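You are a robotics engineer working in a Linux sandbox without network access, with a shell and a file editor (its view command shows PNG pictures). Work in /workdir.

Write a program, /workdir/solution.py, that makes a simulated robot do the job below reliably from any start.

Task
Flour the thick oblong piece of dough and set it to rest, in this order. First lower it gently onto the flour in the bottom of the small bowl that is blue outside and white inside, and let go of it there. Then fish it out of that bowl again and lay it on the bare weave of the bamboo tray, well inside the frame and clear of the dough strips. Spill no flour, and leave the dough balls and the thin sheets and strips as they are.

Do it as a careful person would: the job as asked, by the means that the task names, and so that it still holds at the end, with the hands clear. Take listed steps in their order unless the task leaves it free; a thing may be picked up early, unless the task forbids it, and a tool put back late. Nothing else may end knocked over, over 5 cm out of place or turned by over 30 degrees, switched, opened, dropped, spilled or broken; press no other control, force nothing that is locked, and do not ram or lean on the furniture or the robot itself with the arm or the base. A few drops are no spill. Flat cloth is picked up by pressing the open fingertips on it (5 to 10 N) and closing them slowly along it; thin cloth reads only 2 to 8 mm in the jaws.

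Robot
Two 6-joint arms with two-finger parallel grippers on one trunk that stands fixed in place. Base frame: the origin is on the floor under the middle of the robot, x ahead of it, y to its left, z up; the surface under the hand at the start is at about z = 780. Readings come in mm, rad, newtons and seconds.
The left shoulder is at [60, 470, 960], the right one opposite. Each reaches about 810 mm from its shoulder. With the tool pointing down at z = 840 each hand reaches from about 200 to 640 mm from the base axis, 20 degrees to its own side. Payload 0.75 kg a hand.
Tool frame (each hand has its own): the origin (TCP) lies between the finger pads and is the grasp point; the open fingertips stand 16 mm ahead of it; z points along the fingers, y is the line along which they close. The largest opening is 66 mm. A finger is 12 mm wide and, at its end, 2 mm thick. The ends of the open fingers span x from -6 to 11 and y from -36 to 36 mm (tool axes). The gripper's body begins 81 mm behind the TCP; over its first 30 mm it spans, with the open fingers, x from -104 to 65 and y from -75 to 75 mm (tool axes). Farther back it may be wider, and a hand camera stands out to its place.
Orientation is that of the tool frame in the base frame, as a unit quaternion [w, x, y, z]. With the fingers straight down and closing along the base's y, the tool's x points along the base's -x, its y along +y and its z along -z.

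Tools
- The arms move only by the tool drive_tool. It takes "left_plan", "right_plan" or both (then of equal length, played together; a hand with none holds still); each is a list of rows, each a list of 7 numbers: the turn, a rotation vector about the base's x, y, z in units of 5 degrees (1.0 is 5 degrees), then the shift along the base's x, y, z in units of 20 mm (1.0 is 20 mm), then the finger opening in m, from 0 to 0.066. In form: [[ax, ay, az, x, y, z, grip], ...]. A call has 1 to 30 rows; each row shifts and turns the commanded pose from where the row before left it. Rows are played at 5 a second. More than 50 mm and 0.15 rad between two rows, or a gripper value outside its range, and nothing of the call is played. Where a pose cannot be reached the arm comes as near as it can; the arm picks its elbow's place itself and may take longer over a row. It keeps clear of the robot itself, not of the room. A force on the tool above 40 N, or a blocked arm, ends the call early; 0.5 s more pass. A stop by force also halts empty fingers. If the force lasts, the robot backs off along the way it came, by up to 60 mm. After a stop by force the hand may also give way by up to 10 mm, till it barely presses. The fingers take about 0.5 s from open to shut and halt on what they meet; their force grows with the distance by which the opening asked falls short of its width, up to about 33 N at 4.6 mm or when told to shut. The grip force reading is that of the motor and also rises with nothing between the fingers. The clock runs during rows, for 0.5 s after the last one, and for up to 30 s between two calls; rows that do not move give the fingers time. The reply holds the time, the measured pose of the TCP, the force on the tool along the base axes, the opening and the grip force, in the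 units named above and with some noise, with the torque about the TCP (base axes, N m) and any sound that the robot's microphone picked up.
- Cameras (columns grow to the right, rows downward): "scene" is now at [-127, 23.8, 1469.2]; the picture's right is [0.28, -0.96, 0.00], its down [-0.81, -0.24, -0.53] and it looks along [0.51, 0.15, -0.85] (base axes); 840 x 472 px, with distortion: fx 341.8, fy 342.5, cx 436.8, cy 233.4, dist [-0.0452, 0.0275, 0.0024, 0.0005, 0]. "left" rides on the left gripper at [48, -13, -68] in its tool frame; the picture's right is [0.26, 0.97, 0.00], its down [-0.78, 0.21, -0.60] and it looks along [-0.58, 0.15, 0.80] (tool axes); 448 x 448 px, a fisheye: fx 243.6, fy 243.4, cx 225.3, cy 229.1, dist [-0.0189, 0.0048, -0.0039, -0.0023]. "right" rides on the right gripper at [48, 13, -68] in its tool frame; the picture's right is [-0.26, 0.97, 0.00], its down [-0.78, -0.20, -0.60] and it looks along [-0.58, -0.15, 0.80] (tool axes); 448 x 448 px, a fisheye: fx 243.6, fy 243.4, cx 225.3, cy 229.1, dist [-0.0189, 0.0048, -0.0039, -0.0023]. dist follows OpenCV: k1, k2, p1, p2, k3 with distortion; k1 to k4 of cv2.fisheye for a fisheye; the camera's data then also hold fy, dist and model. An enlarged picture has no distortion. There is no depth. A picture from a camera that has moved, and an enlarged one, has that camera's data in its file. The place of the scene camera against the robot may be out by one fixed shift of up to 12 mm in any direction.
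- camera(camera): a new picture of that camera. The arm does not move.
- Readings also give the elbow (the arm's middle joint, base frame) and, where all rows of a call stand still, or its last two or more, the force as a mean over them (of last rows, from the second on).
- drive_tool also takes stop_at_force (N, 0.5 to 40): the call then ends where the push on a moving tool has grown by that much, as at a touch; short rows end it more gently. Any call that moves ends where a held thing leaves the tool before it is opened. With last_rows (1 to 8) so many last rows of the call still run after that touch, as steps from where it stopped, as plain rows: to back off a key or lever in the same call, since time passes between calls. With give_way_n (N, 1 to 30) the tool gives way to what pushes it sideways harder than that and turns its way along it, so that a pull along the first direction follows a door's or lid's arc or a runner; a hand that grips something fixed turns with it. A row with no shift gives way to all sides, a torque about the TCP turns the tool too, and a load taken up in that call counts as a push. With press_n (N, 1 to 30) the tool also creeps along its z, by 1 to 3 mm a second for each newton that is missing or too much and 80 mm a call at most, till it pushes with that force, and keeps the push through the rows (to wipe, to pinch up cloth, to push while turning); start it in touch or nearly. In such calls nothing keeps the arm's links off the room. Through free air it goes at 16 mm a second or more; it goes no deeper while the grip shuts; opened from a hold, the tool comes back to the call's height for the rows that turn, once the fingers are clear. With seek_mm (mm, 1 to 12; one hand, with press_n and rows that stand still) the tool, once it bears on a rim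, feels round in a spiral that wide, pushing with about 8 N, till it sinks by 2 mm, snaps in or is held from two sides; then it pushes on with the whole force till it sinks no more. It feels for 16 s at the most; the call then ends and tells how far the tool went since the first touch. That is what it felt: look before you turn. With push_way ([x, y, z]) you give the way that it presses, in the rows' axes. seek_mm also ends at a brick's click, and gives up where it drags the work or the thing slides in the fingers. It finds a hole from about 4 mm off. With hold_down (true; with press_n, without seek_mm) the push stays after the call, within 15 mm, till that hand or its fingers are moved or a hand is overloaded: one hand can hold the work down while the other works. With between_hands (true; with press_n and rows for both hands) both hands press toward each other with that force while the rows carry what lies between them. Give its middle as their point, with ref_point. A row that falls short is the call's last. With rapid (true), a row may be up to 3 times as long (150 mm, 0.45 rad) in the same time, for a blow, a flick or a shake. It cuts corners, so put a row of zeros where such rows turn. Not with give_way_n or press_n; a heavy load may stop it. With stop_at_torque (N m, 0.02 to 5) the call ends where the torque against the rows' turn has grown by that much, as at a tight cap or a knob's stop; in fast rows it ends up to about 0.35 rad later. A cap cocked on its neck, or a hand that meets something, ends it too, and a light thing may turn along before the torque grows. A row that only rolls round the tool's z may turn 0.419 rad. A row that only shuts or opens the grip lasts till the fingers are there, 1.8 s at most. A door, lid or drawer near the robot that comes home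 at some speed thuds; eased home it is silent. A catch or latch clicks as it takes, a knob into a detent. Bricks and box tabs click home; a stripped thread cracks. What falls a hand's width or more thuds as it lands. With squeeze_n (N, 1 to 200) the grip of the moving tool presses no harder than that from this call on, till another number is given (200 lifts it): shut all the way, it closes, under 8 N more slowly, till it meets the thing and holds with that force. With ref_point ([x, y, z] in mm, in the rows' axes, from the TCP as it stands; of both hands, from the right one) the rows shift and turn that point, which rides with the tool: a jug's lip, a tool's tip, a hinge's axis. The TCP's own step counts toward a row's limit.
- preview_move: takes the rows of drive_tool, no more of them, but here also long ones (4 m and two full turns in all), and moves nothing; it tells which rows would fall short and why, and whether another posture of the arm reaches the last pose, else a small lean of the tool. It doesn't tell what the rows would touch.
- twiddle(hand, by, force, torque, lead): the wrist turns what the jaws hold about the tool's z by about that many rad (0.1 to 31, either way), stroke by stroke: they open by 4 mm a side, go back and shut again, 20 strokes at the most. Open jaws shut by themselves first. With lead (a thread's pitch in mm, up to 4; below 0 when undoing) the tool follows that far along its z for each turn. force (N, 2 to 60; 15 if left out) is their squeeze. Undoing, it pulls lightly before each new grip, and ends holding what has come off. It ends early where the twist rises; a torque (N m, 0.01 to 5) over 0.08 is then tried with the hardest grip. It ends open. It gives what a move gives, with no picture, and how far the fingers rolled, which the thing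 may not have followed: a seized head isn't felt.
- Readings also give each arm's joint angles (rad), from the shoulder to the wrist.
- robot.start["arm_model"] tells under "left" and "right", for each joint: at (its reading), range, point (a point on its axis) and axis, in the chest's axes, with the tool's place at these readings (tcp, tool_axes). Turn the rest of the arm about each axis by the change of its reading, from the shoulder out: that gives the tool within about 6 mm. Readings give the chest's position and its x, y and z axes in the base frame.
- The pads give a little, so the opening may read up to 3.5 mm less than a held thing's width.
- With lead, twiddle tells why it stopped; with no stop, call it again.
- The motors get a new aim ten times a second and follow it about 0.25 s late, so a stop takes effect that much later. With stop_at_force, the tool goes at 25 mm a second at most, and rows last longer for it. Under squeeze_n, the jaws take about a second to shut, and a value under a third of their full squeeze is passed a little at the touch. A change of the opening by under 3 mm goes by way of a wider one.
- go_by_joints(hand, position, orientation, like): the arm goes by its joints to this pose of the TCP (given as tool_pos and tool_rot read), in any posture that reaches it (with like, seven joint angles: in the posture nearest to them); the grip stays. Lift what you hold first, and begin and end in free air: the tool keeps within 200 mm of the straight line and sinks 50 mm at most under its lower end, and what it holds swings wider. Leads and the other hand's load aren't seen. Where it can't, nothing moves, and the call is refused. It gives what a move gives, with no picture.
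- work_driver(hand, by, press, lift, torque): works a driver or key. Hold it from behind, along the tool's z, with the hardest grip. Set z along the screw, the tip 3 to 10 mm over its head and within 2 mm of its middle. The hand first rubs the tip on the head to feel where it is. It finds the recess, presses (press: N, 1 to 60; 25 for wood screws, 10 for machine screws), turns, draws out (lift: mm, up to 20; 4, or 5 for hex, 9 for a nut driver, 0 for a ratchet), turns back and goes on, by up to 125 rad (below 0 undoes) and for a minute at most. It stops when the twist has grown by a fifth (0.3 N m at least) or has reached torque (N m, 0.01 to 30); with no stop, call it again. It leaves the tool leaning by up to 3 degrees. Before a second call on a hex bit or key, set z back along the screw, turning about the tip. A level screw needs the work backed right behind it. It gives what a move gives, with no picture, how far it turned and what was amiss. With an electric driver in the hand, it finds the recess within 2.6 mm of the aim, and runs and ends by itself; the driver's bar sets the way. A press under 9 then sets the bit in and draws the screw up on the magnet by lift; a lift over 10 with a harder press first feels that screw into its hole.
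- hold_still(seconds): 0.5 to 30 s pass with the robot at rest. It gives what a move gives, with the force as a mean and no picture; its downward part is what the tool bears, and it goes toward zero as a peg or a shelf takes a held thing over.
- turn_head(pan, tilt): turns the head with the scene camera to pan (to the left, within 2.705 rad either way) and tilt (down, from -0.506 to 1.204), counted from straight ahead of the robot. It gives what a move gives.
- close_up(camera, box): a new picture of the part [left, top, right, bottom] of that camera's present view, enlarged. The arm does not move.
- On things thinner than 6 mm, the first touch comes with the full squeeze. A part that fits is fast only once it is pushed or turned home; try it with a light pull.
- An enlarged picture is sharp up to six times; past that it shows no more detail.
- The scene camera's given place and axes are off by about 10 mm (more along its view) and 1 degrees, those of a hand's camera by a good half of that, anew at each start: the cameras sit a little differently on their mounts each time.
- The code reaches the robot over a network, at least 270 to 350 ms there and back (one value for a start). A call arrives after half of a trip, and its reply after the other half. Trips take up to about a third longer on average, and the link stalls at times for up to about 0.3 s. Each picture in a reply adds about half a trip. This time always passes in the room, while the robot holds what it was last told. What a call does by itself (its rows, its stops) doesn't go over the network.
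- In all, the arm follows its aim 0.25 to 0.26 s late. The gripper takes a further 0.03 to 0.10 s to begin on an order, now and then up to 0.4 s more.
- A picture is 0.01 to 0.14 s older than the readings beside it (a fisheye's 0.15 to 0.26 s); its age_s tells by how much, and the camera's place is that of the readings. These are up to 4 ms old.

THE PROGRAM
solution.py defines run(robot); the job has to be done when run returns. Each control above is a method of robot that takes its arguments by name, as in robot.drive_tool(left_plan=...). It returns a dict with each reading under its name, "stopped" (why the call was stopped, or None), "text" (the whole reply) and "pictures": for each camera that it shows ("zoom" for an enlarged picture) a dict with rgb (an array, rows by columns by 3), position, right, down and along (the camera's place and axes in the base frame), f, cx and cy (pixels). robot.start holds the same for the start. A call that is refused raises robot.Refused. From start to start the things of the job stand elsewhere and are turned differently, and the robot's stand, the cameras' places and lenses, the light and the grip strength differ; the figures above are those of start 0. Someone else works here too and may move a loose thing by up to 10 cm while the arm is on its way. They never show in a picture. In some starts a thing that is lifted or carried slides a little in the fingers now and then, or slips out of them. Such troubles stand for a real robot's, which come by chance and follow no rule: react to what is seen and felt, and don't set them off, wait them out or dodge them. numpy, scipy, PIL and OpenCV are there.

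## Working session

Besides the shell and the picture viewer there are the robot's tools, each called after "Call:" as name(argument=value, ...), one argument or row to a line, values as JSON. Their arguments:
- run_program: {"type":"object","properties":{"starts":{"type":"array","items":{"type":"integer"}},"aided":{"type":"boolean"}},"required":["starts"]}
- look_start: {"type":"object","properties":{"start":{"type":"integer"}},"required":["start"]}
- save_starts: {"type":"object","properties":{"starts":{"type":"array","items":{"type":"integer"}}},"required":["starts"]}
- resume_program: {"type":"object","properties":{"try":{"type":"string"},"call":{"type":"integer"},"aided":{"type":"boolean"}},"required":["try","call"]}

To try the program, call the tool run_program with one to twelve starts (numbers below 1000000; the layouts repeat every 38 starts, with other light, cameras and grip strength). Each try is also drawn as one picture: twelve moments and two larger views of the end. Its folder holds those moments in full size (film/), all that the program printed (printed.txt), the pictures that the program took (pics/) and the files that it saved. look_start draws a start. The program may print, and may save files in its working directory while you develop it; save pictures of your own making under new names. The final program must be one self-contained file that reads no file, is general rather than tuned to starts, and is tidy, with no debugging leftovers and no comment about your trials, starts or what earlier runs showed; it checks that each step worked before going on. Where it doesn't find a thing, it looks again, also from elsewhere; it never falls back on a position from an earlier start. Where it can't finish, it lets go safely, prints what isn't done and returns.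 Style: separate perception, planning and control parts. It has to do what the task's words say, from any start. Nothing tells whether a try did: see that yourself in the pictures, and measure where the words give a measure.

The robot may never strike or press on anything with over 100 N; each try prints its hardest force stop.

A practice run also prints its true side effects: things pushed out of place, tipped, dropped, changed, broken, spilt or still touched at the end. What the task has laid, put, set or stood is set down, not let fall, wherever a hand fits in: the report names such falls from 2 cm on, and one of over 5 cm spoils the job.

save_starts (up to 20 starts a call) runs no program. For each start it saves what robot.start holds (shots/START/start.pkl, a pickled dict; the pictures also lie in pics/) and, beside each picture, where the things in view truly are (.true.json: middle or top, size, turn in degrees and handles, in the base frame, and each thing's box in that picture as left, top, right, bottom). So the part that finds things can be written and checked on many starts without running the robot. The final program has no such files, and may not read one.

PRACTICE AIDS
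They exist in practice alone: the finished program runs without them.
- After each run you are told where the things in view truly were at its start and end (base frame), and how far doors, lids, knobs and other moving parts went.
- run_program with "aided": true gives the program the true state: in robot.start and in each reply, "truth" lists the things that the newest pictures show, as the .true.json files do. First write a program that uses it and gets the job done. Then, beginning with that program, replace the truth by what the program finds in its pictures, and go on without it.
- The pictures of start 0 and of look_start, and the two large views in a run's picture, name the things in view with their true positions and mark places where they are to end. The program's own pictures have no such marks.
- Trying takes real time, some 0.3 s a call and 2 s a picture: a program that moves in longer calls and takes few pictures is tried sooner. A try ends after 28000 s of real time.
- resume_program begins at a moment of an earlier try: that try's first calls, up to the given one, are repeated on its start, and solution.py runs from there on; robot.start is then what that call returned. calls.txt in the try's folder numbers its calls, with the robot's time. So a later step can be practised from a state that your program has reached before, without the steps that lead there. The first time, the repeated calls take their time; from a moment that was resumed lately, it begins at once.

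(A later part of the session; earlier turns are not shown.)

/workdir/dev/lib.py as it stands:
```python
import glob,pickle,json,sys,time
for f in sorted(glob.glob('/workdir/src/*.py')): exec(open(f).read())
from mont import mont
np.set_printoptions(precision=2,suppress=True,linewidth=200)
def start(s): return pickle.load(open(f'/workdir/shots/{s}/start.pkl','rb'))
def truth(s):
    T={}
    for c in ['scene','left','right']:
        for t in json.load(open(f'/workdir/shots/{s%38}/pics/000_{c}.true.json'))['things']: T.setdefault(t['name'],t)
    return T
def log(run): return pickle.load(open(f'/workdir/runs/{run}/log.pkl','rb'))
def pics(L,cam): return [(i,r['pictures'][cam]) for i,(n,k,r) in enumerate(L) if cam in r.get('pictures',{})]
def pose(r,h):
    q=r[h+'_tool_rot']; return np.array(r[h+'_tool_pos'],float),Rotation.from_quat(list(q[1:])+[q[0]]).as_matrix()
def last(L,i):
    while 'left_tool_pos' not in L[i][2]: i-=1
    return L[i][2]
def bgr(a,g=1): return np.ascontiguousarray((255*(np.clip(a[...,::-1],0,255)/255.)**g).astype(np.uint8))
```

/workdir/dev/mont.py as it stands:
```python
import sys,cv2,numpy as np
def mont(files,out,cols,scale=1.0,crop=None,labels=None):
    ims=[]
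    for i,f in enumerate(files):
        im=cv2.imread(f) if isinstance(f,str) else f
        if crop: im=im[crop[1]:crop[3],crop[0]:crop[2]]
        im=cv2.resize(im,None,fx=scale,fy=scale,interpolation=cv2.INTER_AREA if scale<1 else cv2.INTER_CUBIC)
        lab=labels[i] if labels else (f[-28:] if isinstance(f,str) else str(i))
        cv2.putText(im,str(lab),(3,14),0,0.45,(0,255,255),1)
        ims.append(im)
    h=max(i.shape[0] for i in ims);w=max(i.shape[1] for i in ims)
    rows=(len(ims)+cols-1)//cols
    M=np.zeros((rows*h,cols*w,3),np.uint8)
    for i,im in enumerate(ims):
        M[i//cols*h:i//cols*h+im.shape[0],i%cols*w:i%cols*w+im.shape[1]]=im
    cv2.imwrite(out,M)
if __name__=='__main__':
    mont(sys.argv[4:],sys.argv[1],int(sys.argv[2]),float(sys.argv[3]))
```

Call:
run_program(
  starts=[2,8,14],
  aided=true,
)

```text
start 2: the program ran to its end; ended at 161 s after 111 calls; force stops 0; side effects: none; picture: runs/016_start2/film.png
truly, at the start (base frame, mm): flattened dough piece middle [427.0, -265.0, 784.0]; cereal bowl middle [328.0, -4.0, 814.0], turned -60.0 degrees; bamboo tray middle [730.0, 373.0, 796.0], turned -90.0 degrees; floury dough bowl middle [608.0, 8.0, 827.0], turned -90.0 degrees; dough lump middle [616.0, 24.0, 827.0]
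truly, at the end (base frame, mm): flattened dough piece middle [651.0, 408.0, 801.0]; cereal bowl middle [324.0, -4.0, 814.0], turned -60.0 degrees; bamboo tray middle [730.0, 373.0, 796.0], turned -90.0 degrees; pasta machine crank middle [503.0, -545.0, 871.0], turned to -0.0 degrees (shut 0.0, open 360.0); plain roller middle [566.0, -598.0, 880.0], turned to -0.0 degrees (shut 0.0, open 360.0); left wide noodle roller middle [563.0, -649.0, 887.0], turned to 0.0 degrees (shut 0.0, open 360.0); right wide noodle roller middle [562.0, -666.0, 887.0], turned to 0.0 degrees (shut 0.0, open 360.0); left fine noodle roller middle [561.0, -685.0, 887.0], turned to 0.0 degrees (shut 0.0, open 360.0); right fine noodle roller middle [560.0, -702.0, 887.0], turned to 0.0 degrees (shut 0.0, open 360.0); thickness dial middle [668.0, -586.0, 880.0], turned to 45.0 degrees (shut 0.0, open 270.0); purple spatula middle [522.0, -346.0, 784.0], turned -151.0 degrees
truly, parts that move: pasta machine crank turns from 0 (shut) to 360 (open) degrees: -0 at the start, -0 to -0 on the way, -0 at the end; plain roller turns from 0 (shut) to 360 (open) degrees: -0 at the start, -0 to -0 on the way, -0 at the end; left wide noodle roller turns from 0 (shut) to 360 (open) degrees: 0 at the start, 0 to 0 on the way, 0 at the end; right wide noodle roller turns from 0 (shut) to 360 (open) degrees: 0 at the start, 0 to 0 on the way, 0 at the end; right fine noodle roller turns from 0 (shut) to 360 (open) degrees: 0 at the start, 0 to 0 on the way, 0 at the end; thickness dial turns from 0 (shut) to 270 (open) degrees: 45 at the start, 45 to 45 on the way, 45 at the end; left fine noodle roller turns from 0 (shut) to 360 (open) degrees: 0 at the start, 0 to 0 on the way, 0 at the end

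start 8: the program ran to its end; ended at 90 s after 55 calls; force stops 0; side effects: none; picture: runs/016_start8/film.png
truly, at the start (base frame, mm): flattened dough piece middle [477.0, -215.0, 784.0]; cereal bowl middle [326.0, 125.0, 814.0], turned -133.0 degrees; bamboo tray middle [780.0, 423.0, 796.0], turned -90.0 degrees; floury dough bowl middle [658.0, 58.0, 827.0], turned -90.0 degrees; dough lump middle [666.0, 74.0, 827.0]; purple spatula middle [572.0, -296.0, 784.0], turned -151.0 degrees
truly, at the end (base frame, mm): flattened dough piece middle [326.0, 129.0, 801.0]; cereal bowl middle [326.0, 125.0, 814.0], turned -133.0 degrees; bamboo tray middle [780.0, 423.0, 796.0], turned -90.0 degrees; floury dough bowl middle [658.0, 58.0, 827.0], turned -90.0 degrees; dough lump middle [666.0, 74.0, 827.0]
truly, parts that move: pasta machine crank turns from 0 (shut) to 360 (open) degrees: -0 at the start, -0 to -0 on the way, -0 at the end; right wide noodle roller turns from 0 (shut) to 360 (open) degrees: 0 at the start, 0 to 0 on the way, 0 at the end; plain roller turns from 0 (shut) to 360 (open) degrees: -0 at the start, -0 to -0 on the way, -0 at the end; right fine noodle roller turns from 0 (shut) to 360 (open) degrees: 0 at the start, 0 to 0 on the way, 0 at the end; thickness dial turns from 0 (shut) to 270 (open) degrees: 45 at the start, 45 to 45 on the way, 45 at the end

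start 14: the program ran to its end; ended at 166 s after 108 calls; force stops 0; side effects: none; picture: runs/016_start14/film.png
truly, at the start (base frame, mm): flattened dough piece middle [427.0, -265.0, 784.0]; cereal bowl middle [361.0, -108.0, 814.0], turned 54.0 degrees; bamboo tray middle [730.0, 372.0, 796.0], turned -90.0 degrees; dough lump middle [616.0, 24.0, 827.0]; floury dough bowl middle [608.0, 8.0, 827.0], turned -90.0 degrees; purple spatula middle [522.0, -346.0, 784.0], turned -151.0 degrees
truly, at the end (base frame, mm): flattened dough piece middle [651.0, 413.0, 800.0]; cereal bowl middle [361.0, -108.0, 814.0], turned 54.0 degrees; bamboo tray middle [730.0, 373.0, 796.0], turned -90.0 degrees; pasta machine crank middle [503.0, -545.0, 871.0], turned to -0.0 degrees (shut 0.0, open 360.0); plain roller middle [566.0, -598.0, 880.0], turned to -0.0 degrees (shut 0.0, open 360.0); left wide noodle roller middle [563.0, -650.0, 887.0], turned to 0.0 degrees (shut 0.0, open 360.0); right wide noodle roller middle [562.0, -667.0, 887.0], turned to 0.0 degrees (shut 0.0, open 360.0); left fine noodle roller middle [561.0, -685.0, 887.0], turned to 0.0 degrees (shut 0.0, open 360.0); right fine noodle roller middle [560.0, -702.0, 887.0], turned to 0.0 degrees (shut 0.0, open 360.0); thickness dial middle [668.0, -586.0, 880.0], turned to 45.0 degrees (shut 0.0, open 270.0); purple spatula middle [522.0, -346.0, 784.0], turned -151.0 degrees
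truly, parts that move: pasta machine crank turns from 0 (shut) to 360 (open) degrees: -0 at the start, -0 to -0 on the way, -0 at the end; plain roller turns from 0 (shut) to 360 (open) degrees: -0 at the start, -0 to -0 on the way, -0 at the end; right wide noodle roller turns from 0 (shut) to 360 (open) degrees: 0 at the start, 0 to 0 on the way, 0 at the end; right fine noodle roller turns from 0 (shut) to 360 (open) degrees: 0 at the start, 0 to 0 on the way, 0 at the end; thickness dial turns from 0 (shut) to 270 (open) degrees: 45 at the start, 45 to 45 on the way, 45 at the end; left wide noodle roller turns from 0 (shut) to 360 (open) degrees: 0 at the start, 0 to 0 on the way, 0 at the end; left fine noodle roller turns from 0 (shut) to 360 (open) degrees: 0 at the start, 0 to 0 on the way, 0 at the end
```

```bash
cd /workdir; grep -v '^$' runs/016_start2/printed.txt | grep -v '\] pic' | grep -v see_rim| sed -n '/ grip /,$p' | sed 's/rot \[[^]]*\]//; s/flattened dough piece/D/; s/  */ /g'; for s in 8 14; do grep -v '^$' runs/016_start$s/printed.txt | tail -2; done; grep -n -A3 -B3 let_go runs/016_start8/printed.txt | cut -c1-100
```

```text
[34] t48 grip [] [ 424.9 -262. 781.9] F [-1. 0. -0.] gap 7.8 4.2
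 TRUE D [423.0, -266.0, 825.0] 845.0
[36] t51 r [ 423.3 -261.8 819.6] err [ 0.3 0.5 -2.4] hd -94 lean 0 F [-2. -2. -9.] gap 7.5 3.8
 yaw_for 90
 TRUE D [425.0, -266.0, 880.0] 900.0
[38] t53 r [ 424.5 -261. 875.2] err [1.2 0.8 1.2] hd -94 lean 0 F [ -2. -2. -10.] gap 7.4 3.2
 detour [ 367.3 -227.1]
 TRUE D [365.0, -228.0, 880.0] 904.0
[39] t56 r [ 366.3 -225.7 875.9] err [-1. 1.4 1.9] hd -142 lean 2 F [14. 9. -3.] gap 4.1 7.1
 TRUE D [323.0, 3.0, 866.0] 891.0
[40] t59 r [321.5 5.4 862.9] err [ -0.8 -2.9 -11.1] hd -90 lean 1 F [-13. -23. -3.] gap 4.0 6.5
 TRUE D [330.0, -4.0, 871.0] 896.0
[42] t61 r [328.4 -1.7 868.1] err [ 1.9 2. -1.9] hd -90 lean 0 F [15. 26. 0.] gap 4.0 7.1
 TRUE D [328.0, -8.0, 862.0] 887.0
[44] t62 r [326.5 -5.1 858.8] err [-0. -2. 0.8] hd -90 lean 0 F [15. 25. -0.] gap 4.1 7.1
 TRUE D [327.0, -7.0, 836.0] 861.0
[46] t65 r [326. -4.8 832.9] err [-0.2 -1.2 4.9] hd -90 lean 1 F [3. 5. 6.] gap 4.1 6.8
 TRUE D [326.0, -7.0, 811.0] 835.0
[47] t67 r [324.9 -4.8 806.7] err [-1.3 -1.2 0.7] hd -90 lean 0 F [4. 5. 5.] gap 4.1 6.5
 TRUE D [326.0, -8.0, 800.0] 821.0
[49] t69 r [324.4 -6.1 791.7] err [-1.8 -2.4 -0.3] hd -90 lean 1 F [ -6. -12. 6.] gap 4.1 6.5
 TRUE D [326.0, -8.0, 802.0] 823.0
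[51] t72 let_go [42.] [324.2 -4.8 789.6] F [-12. -21. 3.] gap 42.1 0.2
[54] t78 r [325.6 -5.4 871.8] err [ 1.2 -0.7 -2.2] hd -90 lean 1 F [-2. -3. -9.] gap 42.4 0.0
[56] t79 r [325.7 -6.1 907.6] err [ 0.1 -0.7 -0.4] hd -89 lean 1 F [-2. -4. -9.] gap 42.4 0.2
[57] t84 r [ 303.4 -557.9 1049. ] err [3.4 2.1 8.8] hd -180 lean 1 F [-10. 4. -9.] gap 42.4 0.0
 plan_grasp [325. -5.9] yaw 94 w 26.8 mid [322.3 -8.1] area 3680
 tray_site Site(place=array([650.3, 408. ]), z=789.0, in_bowl=False)
[59] t89 l [326.8 55.2 931.3] err [-1.1 0.6 -1.7] hd 119 lean 1 F [-11. 18. -5.] gap 43.7 0.1
[61] t91 l [283.9 7.1 893.4] err [1.1 0.4 0.4] hd 119 lean 0 F [-10. 19. -2.] gap 21.9 0.1
[63] t93 l [300.8 29. 872.6] err [-1. 1.5 -1.4] hd 119 lean 0 F [ 11. -22. -2.] gap 65.6 0.1
[65] t95 l [314.3 -1.2 869.6] err [ 0.5 0.8 -0.4] hd 119 lean 0 F [-12. 23. -2.] gap 35.8 0.0
 fit_hand_error [ 4. 1.6 -1.3] -1.4 misfit 0.55 mount [-0.8 -3.2 -1.9 -0.5 -0.1 -0.4]
 fit_hand_error [ 3.9 1.5 -1.2] -1.5 misfit 0.39 mount [-0.8 -3.2 -1.9 -0.5 -0.1 -0.4]
[67] t98 l [314.9 -2.7 890.8] err [ 0.6 -1.5 -3.2] hd 118 lean 5 F [-1. 1. -9.] gap 35.8 0.0
[68] t100 l [324.3 -7.6 912.4] err [-1.9 -3.9 8.4] hd 94 lean 2 F [-5. 6. -7.] gap 65.6 0.1
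 plan_grasp [320.3 -18.1] yaw 90 w 19.9 mid [319.6 -30.1] area 2813
[70] t102 l [320.7 -17.7 872.2] err [ 0.4 0.3 -1.8] hd 90 lean 0 F [ 3. -5. 7.] gap 65.6 0.0
 plan_grasp [321.3 -18.9] yaw 86 w 23.7 mid [318.6 -30.8] area 2713
[72] t104 l [319. -17.6 836.7] err [-2.3 1.4 -3.3] hd 86 lean 1 F [ 3. -8. 5.] gap 37.6 0.1
 plan_grasp [320.3 -22.8] yaw 96 w 31.4 mid [320.6 -34.8] area 2672
[74] t106 l [321.3 -23.8 821.8] err [ 1. -1. 3.8] hd 96 lean 1 F [-11. 20. 2.] gap 37.6 0.1
 plan_grasp [317.8 -19.9] yaw 96 w 25.8 mid [321.3 -31.6] area 2346
[76] t108 l [314.2 -18.9 799.6] err [-3.6 1. -5.4] hd 96 lean 0 F [ 5. -10. 3.] gap 37.6 0.2
[77] t110 l [319.6 -23.8 826.8] err [ 1.8 -3.9 6.8] hd 96 lean 1 F [ 10. -20. -4.] gap 37.6 0.1
[78] t112 l [319. -17.1 804. ] err [ 1.2 2.8 -1. ] hd 96 lean 0 F [-5. 6. 4.] gap 37.6 0.0
[79] t113 sink [11.] [319.7 -18. 794.9] F [ 2. -6. 6.] gap 37.6 0.2
[80] t114 sink [2.] [319.3 -17.4 791. ] F [-0. 0. 5.] gap 37.6 0.0
[81] t115 sink [2.] [319.7 -17.7 789.4] F [ 2. -3. 4.] gap 37.6 0.1
[82] t116 sink [2.] [319.8 -17.8 788.6] F [ 1. -1. 8.] gap 37.6 0.0
[83] t117 sink [2.] [319.9 -17.9 788.5] F [ 0. 1. 11.] gap 37.2 0.1
[84] t118 sink [-2.1] [320. -17.9 788.5] F [ 6. -10. 11.] gap 37.5 0.1
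 TRUE cereal bowl [324.0, -4.0, 814.0] 
 TRUE D [328.0, -8.0, 802.0] 824.0
[87] t122 grip [] [324.5 -16.8 788.5] F [-4. 12. 8.] gap 4.0 8.8
 TRUE D [318.0, -12.0, 839.0] 864.0
[89] t125 l [313.1 -21.3 826.9] err [-4.7 -1.4 -5.1] hd 96 lean 1 F [-0. 1. -9.] gap 2.7 7.0
 yaw_for 175
 TRUE D [318.0, -14.0, 886.0] 911.0
[91] t127 l [313.1 -23.4 874.6] err [-0. -2.1 0.6] hd 96 lean 1 F [ 0. 2. -10.] gap 2.7 7.0
 detour [356.2 266.3]
 TRUE D [354.0, 270.0, 898.0] 923.0
[92] t131 l [355.2 261.7 885.1] err [-1. -4.5 11.1] hd 145 lean 2 F [ 13. -10. -2.] gap 2.7 7.2
 TRUE D [642.0, 410.0, 878.0] 903.0
[93] t134 l [647.1 409.8 864.5] err [-3.2 1.8 -9.5] hd 174 lean 2 F [-33. 1. -3.] gap 2.3 6.7
as before True
 TRUE D [648.0, 409.0, 825.0] 850.0
[95] t137 l [652.6 407.9 811.2] err [ 2.3 -0.1 0.2] hd 175 lean 0 F [-31. 3. 1.] gap 2.3 6.8
 TRUE D [650.0, 408.0, 812.0] 837.0
[96] t139 sink [16.2] [655.7 407.9 797.8] F [-3. 2. 5.] gap 2.3 7.1
 TRUE D [650.0, 408.0, 808.0] 834.0
[97] t140 sink [2.] [655.4 407.8 794.6] F [ 4. -1. 4.] gap 2.3 6.9
 TRUE D [649.0, 408.0, 804.0] 829.0
[98] t141 sink [2.] [654.2 408. 790. ] F [13. -1. 4.] gap 2.3 6.8
[99] t142 sink [2.] [654.5 408. 788.9] F [12. -0. 4.] gap 2.3 7.1
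[100] t143 sink [2.] [654.5 408. 788.7] F [ 9. -1. 6.] gap 2.3 6.9
[101] t144 sink [2.] [654.8 408. 788.6] F [12. -1. 8.] gap 2.3 6.6
[102] t145 sink [-2.7] [654.8 408. 788.6] F [26. -2. 8.] gap 2.3 6.8
 TRUE D [649.0, 409.0, 806.0] 831.0
[103] t146 l [654.1 408.2 792.4] err [-0.6 0.2 2.2] hd 175 lean 1 F [-33. 1. 0.] gap 2.3 6.3
 TRUE D [651.0, 408.0, 801.0] 826.0
[104] t150 let_go [66.] [655.6 408.6 793.7] F [ 5. -0. 2.] gap 66.3 0.1
[107] t155 l [660.1 408.6 872.6] err [ 4.8 -0.1 -1.4] hd 175 lean 3 F [-5. -0. -7.] gap 66.3 0.1
[109] t157 l [663.9 407.5 911.7] err [ 3.9 -1. 3.7] hd 175 lean 8 F [36. -3. 2.] gap 66.3 0.0
[110] t160 l [ 300.2 559.1 1061.2] err [ 0.2 -0.9 21. ] hd -180 lean 2 F [11. 4. 6.] gap 66.3 0.0
 plan_grasp [793.7 246.8] yaw 74 w 45.1 mid [791. 245.5] area 2878
 tray_site Site(place=array([650.2, 408.3]), z=789.0, in_bowl=False)
Trouble: the dough lies out of reach
[55] pic ['right']
Trouble: the right hand does not see the dough
    tray_site Site(place=array([652.9, 415. ]), z=789.0, in_bowl=False)
Trouble: the dough lies out of reach
86-[49] t75 r [328.2 129.9 794.1] err [0.4 2.6 2.1] rot [ 0.9 -0.3  0.2] hd -110 lean 19 F [ -8. -20
87-[50] pic ['right']
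88-      TRUE flattened dough piece [326.0, 129.0, 801.0] 820.0
89:[51] t83 let_go [42.] [328.7 128.8 792.1] F [ -7. -14.  -2.] gap 42.1 0.1
90-[53] pic ['right']
91-[54] t89 r [328.7 130.3 867.8] err [-0.1  1.3 -6.2] rot [ 1.8 -0.4 -0.2] hd -110 lean 21 F [16. 3
92-[55] pic ['right']
```

View /workdir/runs/016_start2/film.png

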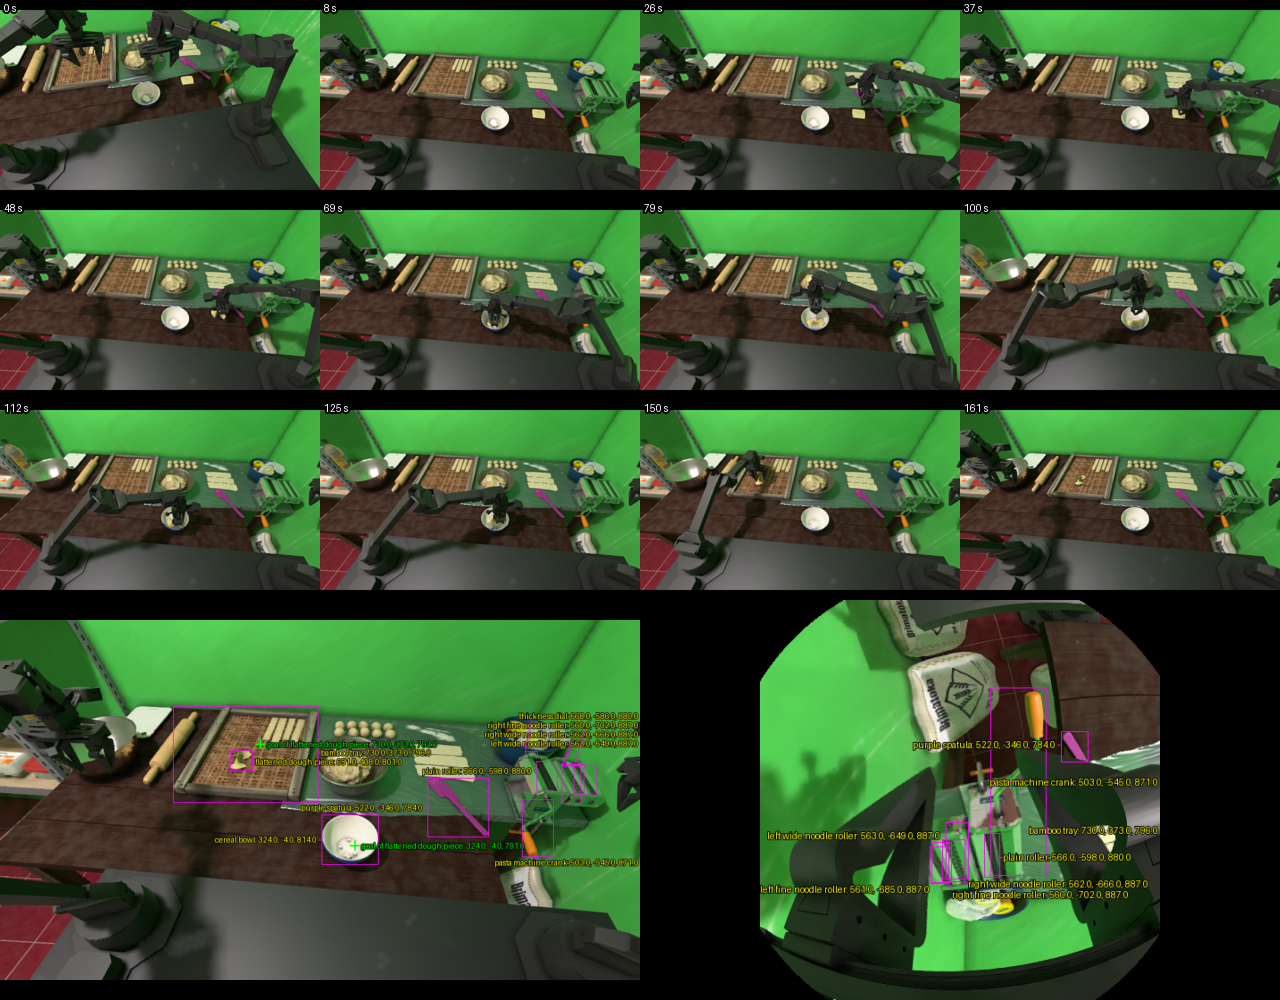

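```bash
cd /workdir/dev; cat > t9.py <<'E'
from lib import *
ims=[];lab=[]
for r,ix in (('016_start2',(50,53,58,71,85,88,106,108,111)),('016_start8',(53,55)),('016_start14',(-1,))):
    L=log(r)
    for i in ix:
        for c,p in L[i][2]['pictures'].items():
            im=bgr(p['rgb'],1)
            if c=='zoom':
                b=[t for t in L[i][2]['truth'] if t['name'].startswith('flatt')][0]['box']; u,v=(b[0]+b[2])//2,(b[1]+b[3])//2
                im=cv2.resize(im[v-64:v+64,u-64:u+64],(448,448),interpolation=cv2.INTER_CUBIC)
            ims.append(im); lab.append(f'{r} {i}')
mont(ims,'/tmp/m.png',4,0.8,labels=lab)
L=log('016_start2')
for i in (36,47,49,52,55,89,104): print([ (t['centre'],t['top_z'],t['corners']) for t in L[i][2]['truth'] if t['name'].startswith('flatt')])
print([t for t in L[55][2]['truth'] if 'bowl' in t['name'] or 'goal' in t['name']])
E
python t9.py
```

```text
Traceback (most recent call last):
  File "/workdir/dev/t9.py", line 9, in <module>
    b=[t for t in L[i][2]['truth'] if t['name'].startswith('flatt')][0]['box']; u,v=(b[0]+b[2])//2,(b[1]+b[3])//2
      ~~~~~~~~~~~~~~~~~~~~~~~~~~~~~~~~~~~~~~~~~~~~~~~~~~~~~~~~~~~~~~~~~^^^^^^^
KeyError: 'box'
```

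View /tmp/m.png

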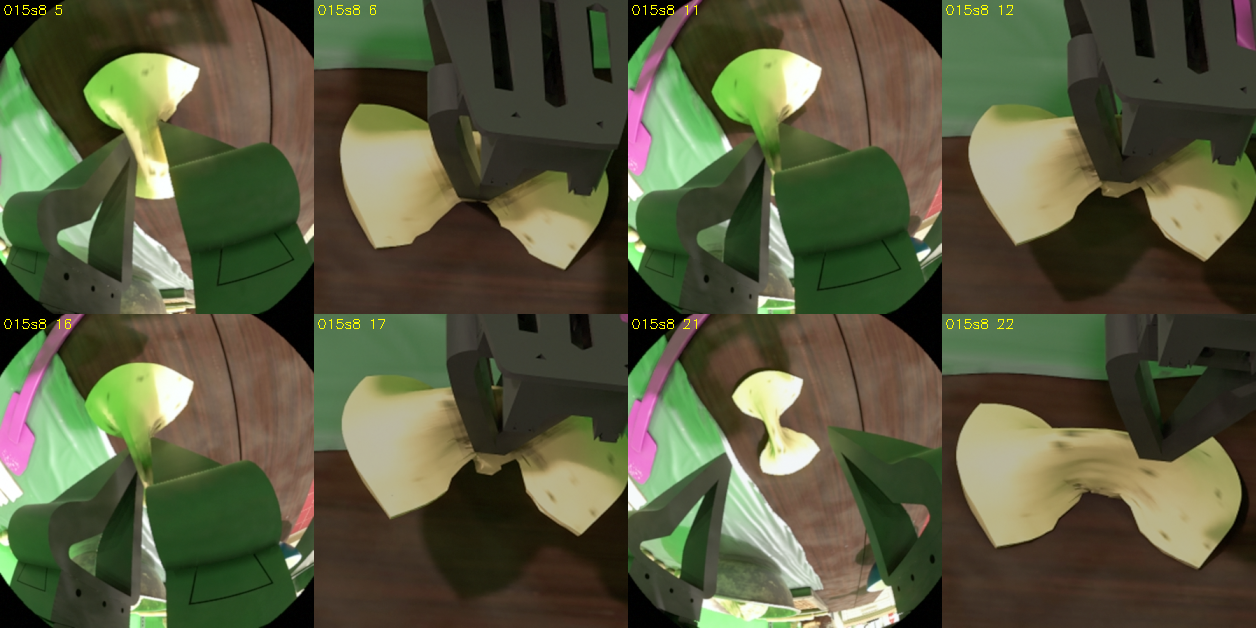

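```bash
cd /workdir && wc -l src/* dev/* && cat src/a_head.py src/b_cam.py
```

```text
  133 src/a_head.py
  185 src/b_cam.py
   89 src/c_bowl.py
   93 src/d_dough.py
   29 src/e_scene.py
  109 src/f_plan.py
  220 src/g_arm.py
  124 src/h_skills.py
   89 src/i_job.py
   40 dev/arm0.py
   13 dev/bp.py
    4 dev/build.sh
   11 dev/cams.py
   13 dev/ed.py
   26 dev/fc.py
   16 dev/fr.py
   36 dev/geo.py
   23 dev/kin.py
   18 dev/lib.py
   13 dev/list.py
   18 dev/mont.py
   14 dev/o1.py
    8 dev/sh.py
   11 dev/sq.py
   12 dev/t1.py
   11 dev/t2.py
   41 dev/t3.py
   20 dev/t4.py
   17 dev/t5.py
   15 dev/t6.py
   15 dev/t7.py
   14 dev/t8.py
   15 dev/t9.py
   55 dev/wrap.py
   33 dev/x1.py
   25 dev/x2.py
   19 dev/x3.py
   17 dev/x4.py
   32 dev/x5.py
   16 dev/x6.py
   13 dev/x7.py
   45 dev/x_base.py
 1750 total
"""Flour the thick piece of dough in the small bowl and lay it on the bamboo tray.

Lengths are in mm and angles in rad, in the robot's base frame, unless noted.
"""
from collections import namedtuple
from copy import copy

import cv2
import numpy as np
from scipy import ndimage
from scipy.optimize import least_squares, minimize
from scipy.spatial.transform import Rotation

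UP = np.array([0.0, 0.0, 1.0])
TIPS = np.array([0.0, 0.0, 16.0])    # between the fingertips, in the tool's axes
FULL_GAP = 66.0                      # widest opening of the jaws

TABLE_Z = 780.0
TABLE_FRONT = np.array([330.0, 0.0])  # the part of the table between the arms
RIM_Z = TABLE_Z + 68.0               # the small bowl
RIM_RADIUS = 74.0
FLOUR_Z = TABLE_Z + 10.0
WEAVE_Z = TABLE_Z + 9.0              # the tray
FRAME_Z = TABLE_Z + 32.0
DOUGH_THICKNESS = 9.0
DOUGH_RADIUS = 49.0                  # from its middle to its corners


class Trouble(Exception):
    """A step did not work; the job looks again and goes on from what it sees."""


# ======================================================================
# Geometry
# ======================================================================

def rotation(vector):
    return cv2.Rodrigues(np.asarray(vector, float))[0]


def rotation_vector(matrix):
    return cv2.Rodrigues(matrix)[0].ravel()


def wrap(angle, period=2 * np.pi):
    return (angle + period / 2) % period - period / 2


def direction(angle):
    return np.array([np.cos(angle), np.sin(angle)])


def bearing(vector):
    return float(np.arctan2(vector[1], vector[0]))


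def at_height(xy, z):
    xy = np.asarray(xy, float)[..., :2]
    return np.concatenate([xy, np.full(xy.shape[:-1] + (1,), float(z))], -1)


def tool_axes(heading, lean=0.0):
    """Fingers down, the tool's x along the heading, and the fingers leaning towards it."""
    return rotation(UP * heading) @ np.diag([1.0, -1.0, -1.0]) @ rotation([0.0, lean, 0.0])


def split_axes(axes):
    """Heading and tilt (a level rotation vector) of a tool that points roughly down."""
    axis = np.cross(-UP, axes[:, 2])
    size = np.linalg.norm(axis)
    tilt = axis * np.arctan2(size, -axes[2, 2]) / max(size, 1e-9)
    return bearing(rotation(-tilt) @ axes[:, 0]), tilt


class Kinematics:
    """One arm's six moving joints, from robot.start["arm_model"]."""

    LEVER = 200.0        # weighs angles against lengths
    RESERVE = 12.0       # the arm stays this much short of full stretch

    def __init__(self, start, side):
        model = start["arm_model"][side]
        chest = np.array(start["chest position"], float)
        axes = np.array(model["axis"], float)
        self.used = np.flatnonzero(np.linalg.norm(axes, axis=1) > 0.5)
        self.axes = axes[self.used] / np.linalg.norm(axes[self.used], axis=1, keepdims=True)
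        self.points = np.array(model["point"], float)[self.used] + chest
        self.home = np.array(model["at"], float)[self.used]
        self.limits = np.array(model["range"], float)[self.used]
        self.home_tcp = np.array(model["tcp"], float) + chest
        self.home_axes = Rotation.from_matrix(np.array(model["tool_axes"]).T).as_matrix()
        self.shoulder, elbow, wrist = self.points[[1, 2, 4]]
        self.reach = np.linalg.norm(elbow - self.shoulder) + np.linalg.norm(wrist - elbow) - self.RESERVE
        self.hand_length = np.linalg.norm(self.home_tcp - wrist) + TIPS[2]

    def reaches(self, tips, axes):
        return np.linalg.norm(tips - self.hand_length * axes[:, 2] - self.shoulder) <= self.reach

    def lean_out(self, tips, axes):
        """The axes, leant away from the shoulder just so far that the fingertips get to their place."""
        pivot = np.cross(tips - self.shoulder, UP)
        step = rotation(0.002 * pivot / np.linalg.norm(pivot))
        for _ in range(400):
            if self.reaches(tips, axes):
                break
            axes = step @ axes
        return axes

    def forward(self, joints):
        """TCP, tool axes and Jacobian."""
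        turn, shift, axes, points = np.eye(3), np.zeros(3), [], []
        for axis, point, angle in zip(self.axes, self.points, joints - self.home):
            axes.append(turn @ axis)
            points.append(turn @ point + shift)
            step = rotation(axis * angle)
            shift = shift + turn @ (point - step @ point)
            turn = turn @ step
        tcp = turn @ self.home_tcp + shift
        axes = np.array(axes)
        jacobian = np.vstack([np.cross(axes, tcp - np.array(points)).T, axes.T * self.LEVER])
        return tcp, turn @ self.home_axes, jacobian

    def inverse(self, tcp, axes, seed):
        joints = np.array(seed, float)
        for _ in range(40):
            now_tcp, now_axes, jacobian = self.forward(joints)
            miss = np.r_[tcp - now_tcp, self.LEVER * rotation_vector(axes @ now_axes.T)]
            if np.linalg.norm(miss) < 0.05:
                break
            step = np.linalg.solve(jacobian.T @ jacobian + 20 * np.eye(6), jacobian.T @ miss)
            joints = np.clip(joints + step / max(1.0, np.abs(step).max() / 0.3), *self.limits.T)
        return joints


# ======================================================================
# Perception: cameras
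# ======================================================================

Shot = namedtuple("Shot", "picture gap loaded")


def camera_pose(picture):
    axes = np.array([picture["right"], picture["down"], picture["along"]], float).T
    return np.array(picture["position"], float), Rotation.from_matrix(axes).as_matrix()


class View:
    """A picture with the camera that took it."""

    def __init__(self, picture, pose=None):
        self.rgb = np.ascontiguousarray(picture["rgb"], np.uint8)
        self.position, self.axes = pose or camera_pose(picture)
        self.focal = np.array([picture["f"], picture.get("fy", picture["f"])], float)
        self.centre = np.array([picture["cx"], picture["cy"]], float)
        self.fisheye = picture.get("model") == "fisheye"
        self.dist = np.array(picture.get("dist", np.zeros(5)), float)
        self.clear = np.ones(self.rgb.shape[:2], np.uint8)     # pixels that show the room

    def _fisheye_radius(self, angle):
        k, square = self.dist, angle * angle
        return angle * (1 + square * (k[0] + square * (k[1] + square * (k[2] + square * k[3]))))

    def pixels(self, local):
        """Pixels of points given in the camera's own axes."""
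        x, y, z = local[..., 0], local[..., 1], local[..., 2]
        if self.fisheye:
            radius = np.hypot(x, y) + 1e-9
            gain = self._fisheye_radius(np.minimum(np.arctan2(radius, z), 1.4)) / radius
            return np.stack([x * gain, y * gain], -1) * self.focal + self.centre
        k = self.dist
        x, y = (np.clip(v / np.maximum(z, 1e-3), -3, 3) for v in (x, y))
        square = x * x + y * y
        gain = 1 + square * (k[0] + square * (k[1] + square * k[4]))
        u = x * gain + 2 * k[2] * x * y + k[3] * (square + 2 * x * x)
        v = y * gain + 2 * k[3] * x * y + k[2] * (square + 2 * y * y)
        return np.stack([u, v], -1) * self.focal + self.centre

    def project(self, points):
        return self.pixels((np.asarray(points, float) - self.position) @ self.axes)

    def sample(self, points):
        """Colours at an array of points, and whether each of them is in clear sight."""
        pixels = self.project(points)
        return lookup(self.rgb, pixels), lookup(self.clear, pixels) > 0.99


def lookup(image, pixels):
    """Interpolated values of an image at a two-dimensional array of pixels."""
    pixels = pixels.astype(np.float32)
    return cv2.remap(np.asarray(image, np.float32), pixels[..., 0], pixels[..., 1], cv2.INTER_LINEAR)


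class TopView:
    """A view redrawn on a level plane, with columns along x and rows along y."""

    def __init__(self, view, centre, half, z, step):
        self.step = step
        self.corner = np.asarray(centre, float)[:2] - np.asarray(half, float)
        xs, ys = (np.arange(0, 2 * h, step) for h in np.broadcast_to(half, 2))
        self.xy = np.stack(np.meshgrid(xs, ys), -1) + self.corner
        self.rgb, self.seen = view.sample(at_height(self.xy, z))

    def place(self, pixel):
        return self.corner + self.step * np.asarray(pixel, float)

    def pixel(self, xy):
        return (np.asarray(xy, float) - self.corner) / self.step

    def mask(self, outline):
        return cv2.fillPoly(np.zeros(self.seen.shape, np.uint8), [np.round(self.pixel(outline)).astype(np.int32)], 1) > 0


def log_colour(rgb):
    return np.log(np.asarray(rgb, np.float32) + 8.0)


def disc(radius):
    size = 2 * int(round(radius)) + 1
    return cv2.getStructuringElement(cv2.MORPH_ELLIPSE, (size, size))


class HandCamera:
    """A hand's camera. It learns its true mount from the outline of the fingers."""

    # The outline of a finger near its tip, in the tool's axes; y counts outwards from the pad.
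    OUTLINE = np.array([[11.4, 17.8, -18.0], [5.4, 0.1, 16.0], [-5.4, 0.1, 16.3], [-26.6, 6.0, -42.0]])
    # Rough bodies that hide the room from the camera.
    FINGER_TIP = [(x, y, z) for xs, ys, z in (((-6, 6), (0, 3), 17), ((-24, 17), (4, 26), -32))
                  for x in xs for y in ys]
    FINGER_BASE = [(x, y, z) for x in (-31, 25) for y in (4, 30) for z in (-32, -75)]
    LOAD = [(x, y, z) for x in (-44, 44) for y in (-34, 34) for z in (4, 22)]
    FIELD = 1.0          # half angle of the useful part of the fisheye

    def __init__(self, picture, tcp, axes):
        self.lens = View(picture)
        self.given_place = axes.T @ (self.lens.position - tcp)
        self.given_axes = axes.T @ self.lens.axes
        self.error = np.zeros(6)         # shift, then turn in degrees, in the tool's axes

    def _mount(self, error):
        return self.given_place + error[:3], rotation(np.radians(error[3:])) @ self.given_axes

    def _pixels(self, points, error):
        place, axes = self._mount(error)
        return self.lens.pixels((points - place) @ axes)

    @staticmethod
    def _both_fingers(points, gap):
        points = np.asarray(points, float) + [0.0, gap / 2, 0.0]
        return np.array([points, points * [1, -1, 1]])

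    def _contrast(self, images, error, shifts, width):
        """Mean contrast across the fingers' outline, for each further shift of the mount."""
        jumps = []
        for image, gap in images:
            corners = self._both_fingers(self.OUTLINE, gap)
            for edge, count in enumerate((14, 6, 20)):
                part = np.linspace(0.08, 0.92, count)[:, None]
                points = corners[:, edge, None] * (1 - part) + corners[:, edge + 1, None] * part
                pixels = self._pixels(points - shifts[:, None, None], error)
                across = np.gradient(pixels, axis=2)[..., ::-1] * [1, -1]
                across *= width / np.linalg.norm(across, axis=-1, keepdims=True)
                sides = [lookup(image, (pixels + s * across).reshape(len(shifts), -1, 2)) for s in (1, -1)]
                jumps.append(np.abs(sides[0] - sides[1]).mean(-1))
        jumps = np.concatenate(jumps, 1)
        return (jumps / (jumps + 0.4)).mean(1)

    def calibrate(self, shots):
        """Fits the mount to pictures that show the fingers before something pale."""
        images = [(cv2.GaussianBlur(log_colour(shot.picture["rgb"]), (0, 0), 0.8), shot.gap) for shot in shots]
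        steps = np.arange(-16.0, 16.1, 1.6)
        shifts = np.stack(np.meshgrid(steps, steps, steps), -1).reshape(-1, 3)
        shifts = shifts[np.linalg.norm(shifts, axis=1) < 19]
        best = shifts[np.argsort(-self._contrast(images, np.zeros(6), shifts, 3.0))[:3]]

        def cost(error):
            return 0.002 * np.sum(error[3:] ** 2) - self._contrast(images, error, np.zeros((1, 3)), 1.3)[0]

        fits = [minimize(cost, np.r_[shift, 0, 0, 0], method="L-BFGS-B", options={"eps": 0.05, "maxiter": 15})
                for shift in best]
        self.error = min(fits, key=lambda fit: fit.fun).x

    def read_pose(self, picture):
        """The fingertips and the tool's axes as they were read with a picture."""
        position, axes = camera_pose(picture)
        axes = axes @ self.given_axes.T
        return position + axes @ (TIPS - self.given_place), axes

    def pose(self, tips, axes):
        """The camera's place and axes for a pose of the fingertips."""
        place, turn = self._mount(self.error)
        return tips + axes @ (place - TIPS), axes @ turn

    def clear_pixels(self, gap, loaded):
        clear = np.zeros(self.lens.clear.shape, np.uint8)
        cv2.circle(clear, tuple(int(c) for c in self.lens.centre), int(self.FIELD * self.lens.focal[0]), 1, -1)
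        bodies = [*self._both_fingers(self.FINGER_TIP, gap), *self._both_fingers(self.FINGER_BASE, gap)]
        for points in bodies + [np.array(self.LOAD, float)] * loaded:
            points = ((points[:, None] + points[None]) / 2).reshape(-1, 3)
            cv2.fillConvexPoly(clear, cv2.convexHull(self._pixels(points, self.error).astype(np.int32)), 0)
        return cv2.erode(clear, disc(2))


class HandError:
    """How a hand truly lies against its readings: a tilt that swings with the arm, and a height."""

    def __init__(self, shoulder, values=(0.0, 0.0, 0.0, 0.0)):
        self.shoulder = shoulder
        self.tilt, self.lift = np.radians(values[:3]), values[3] * UP

    def _turn(self, tips):
        return rotation(rotation(UP * bearing(tips - self.shoulder)) @ self.tilt)

    def to_true(self, tips, axes):
        return tips + self.lift, self._turn(tips) @ axes

    def to_read(self, tips, axes):
        return tips - self.lift, self._turn(tips).T @ axes
```

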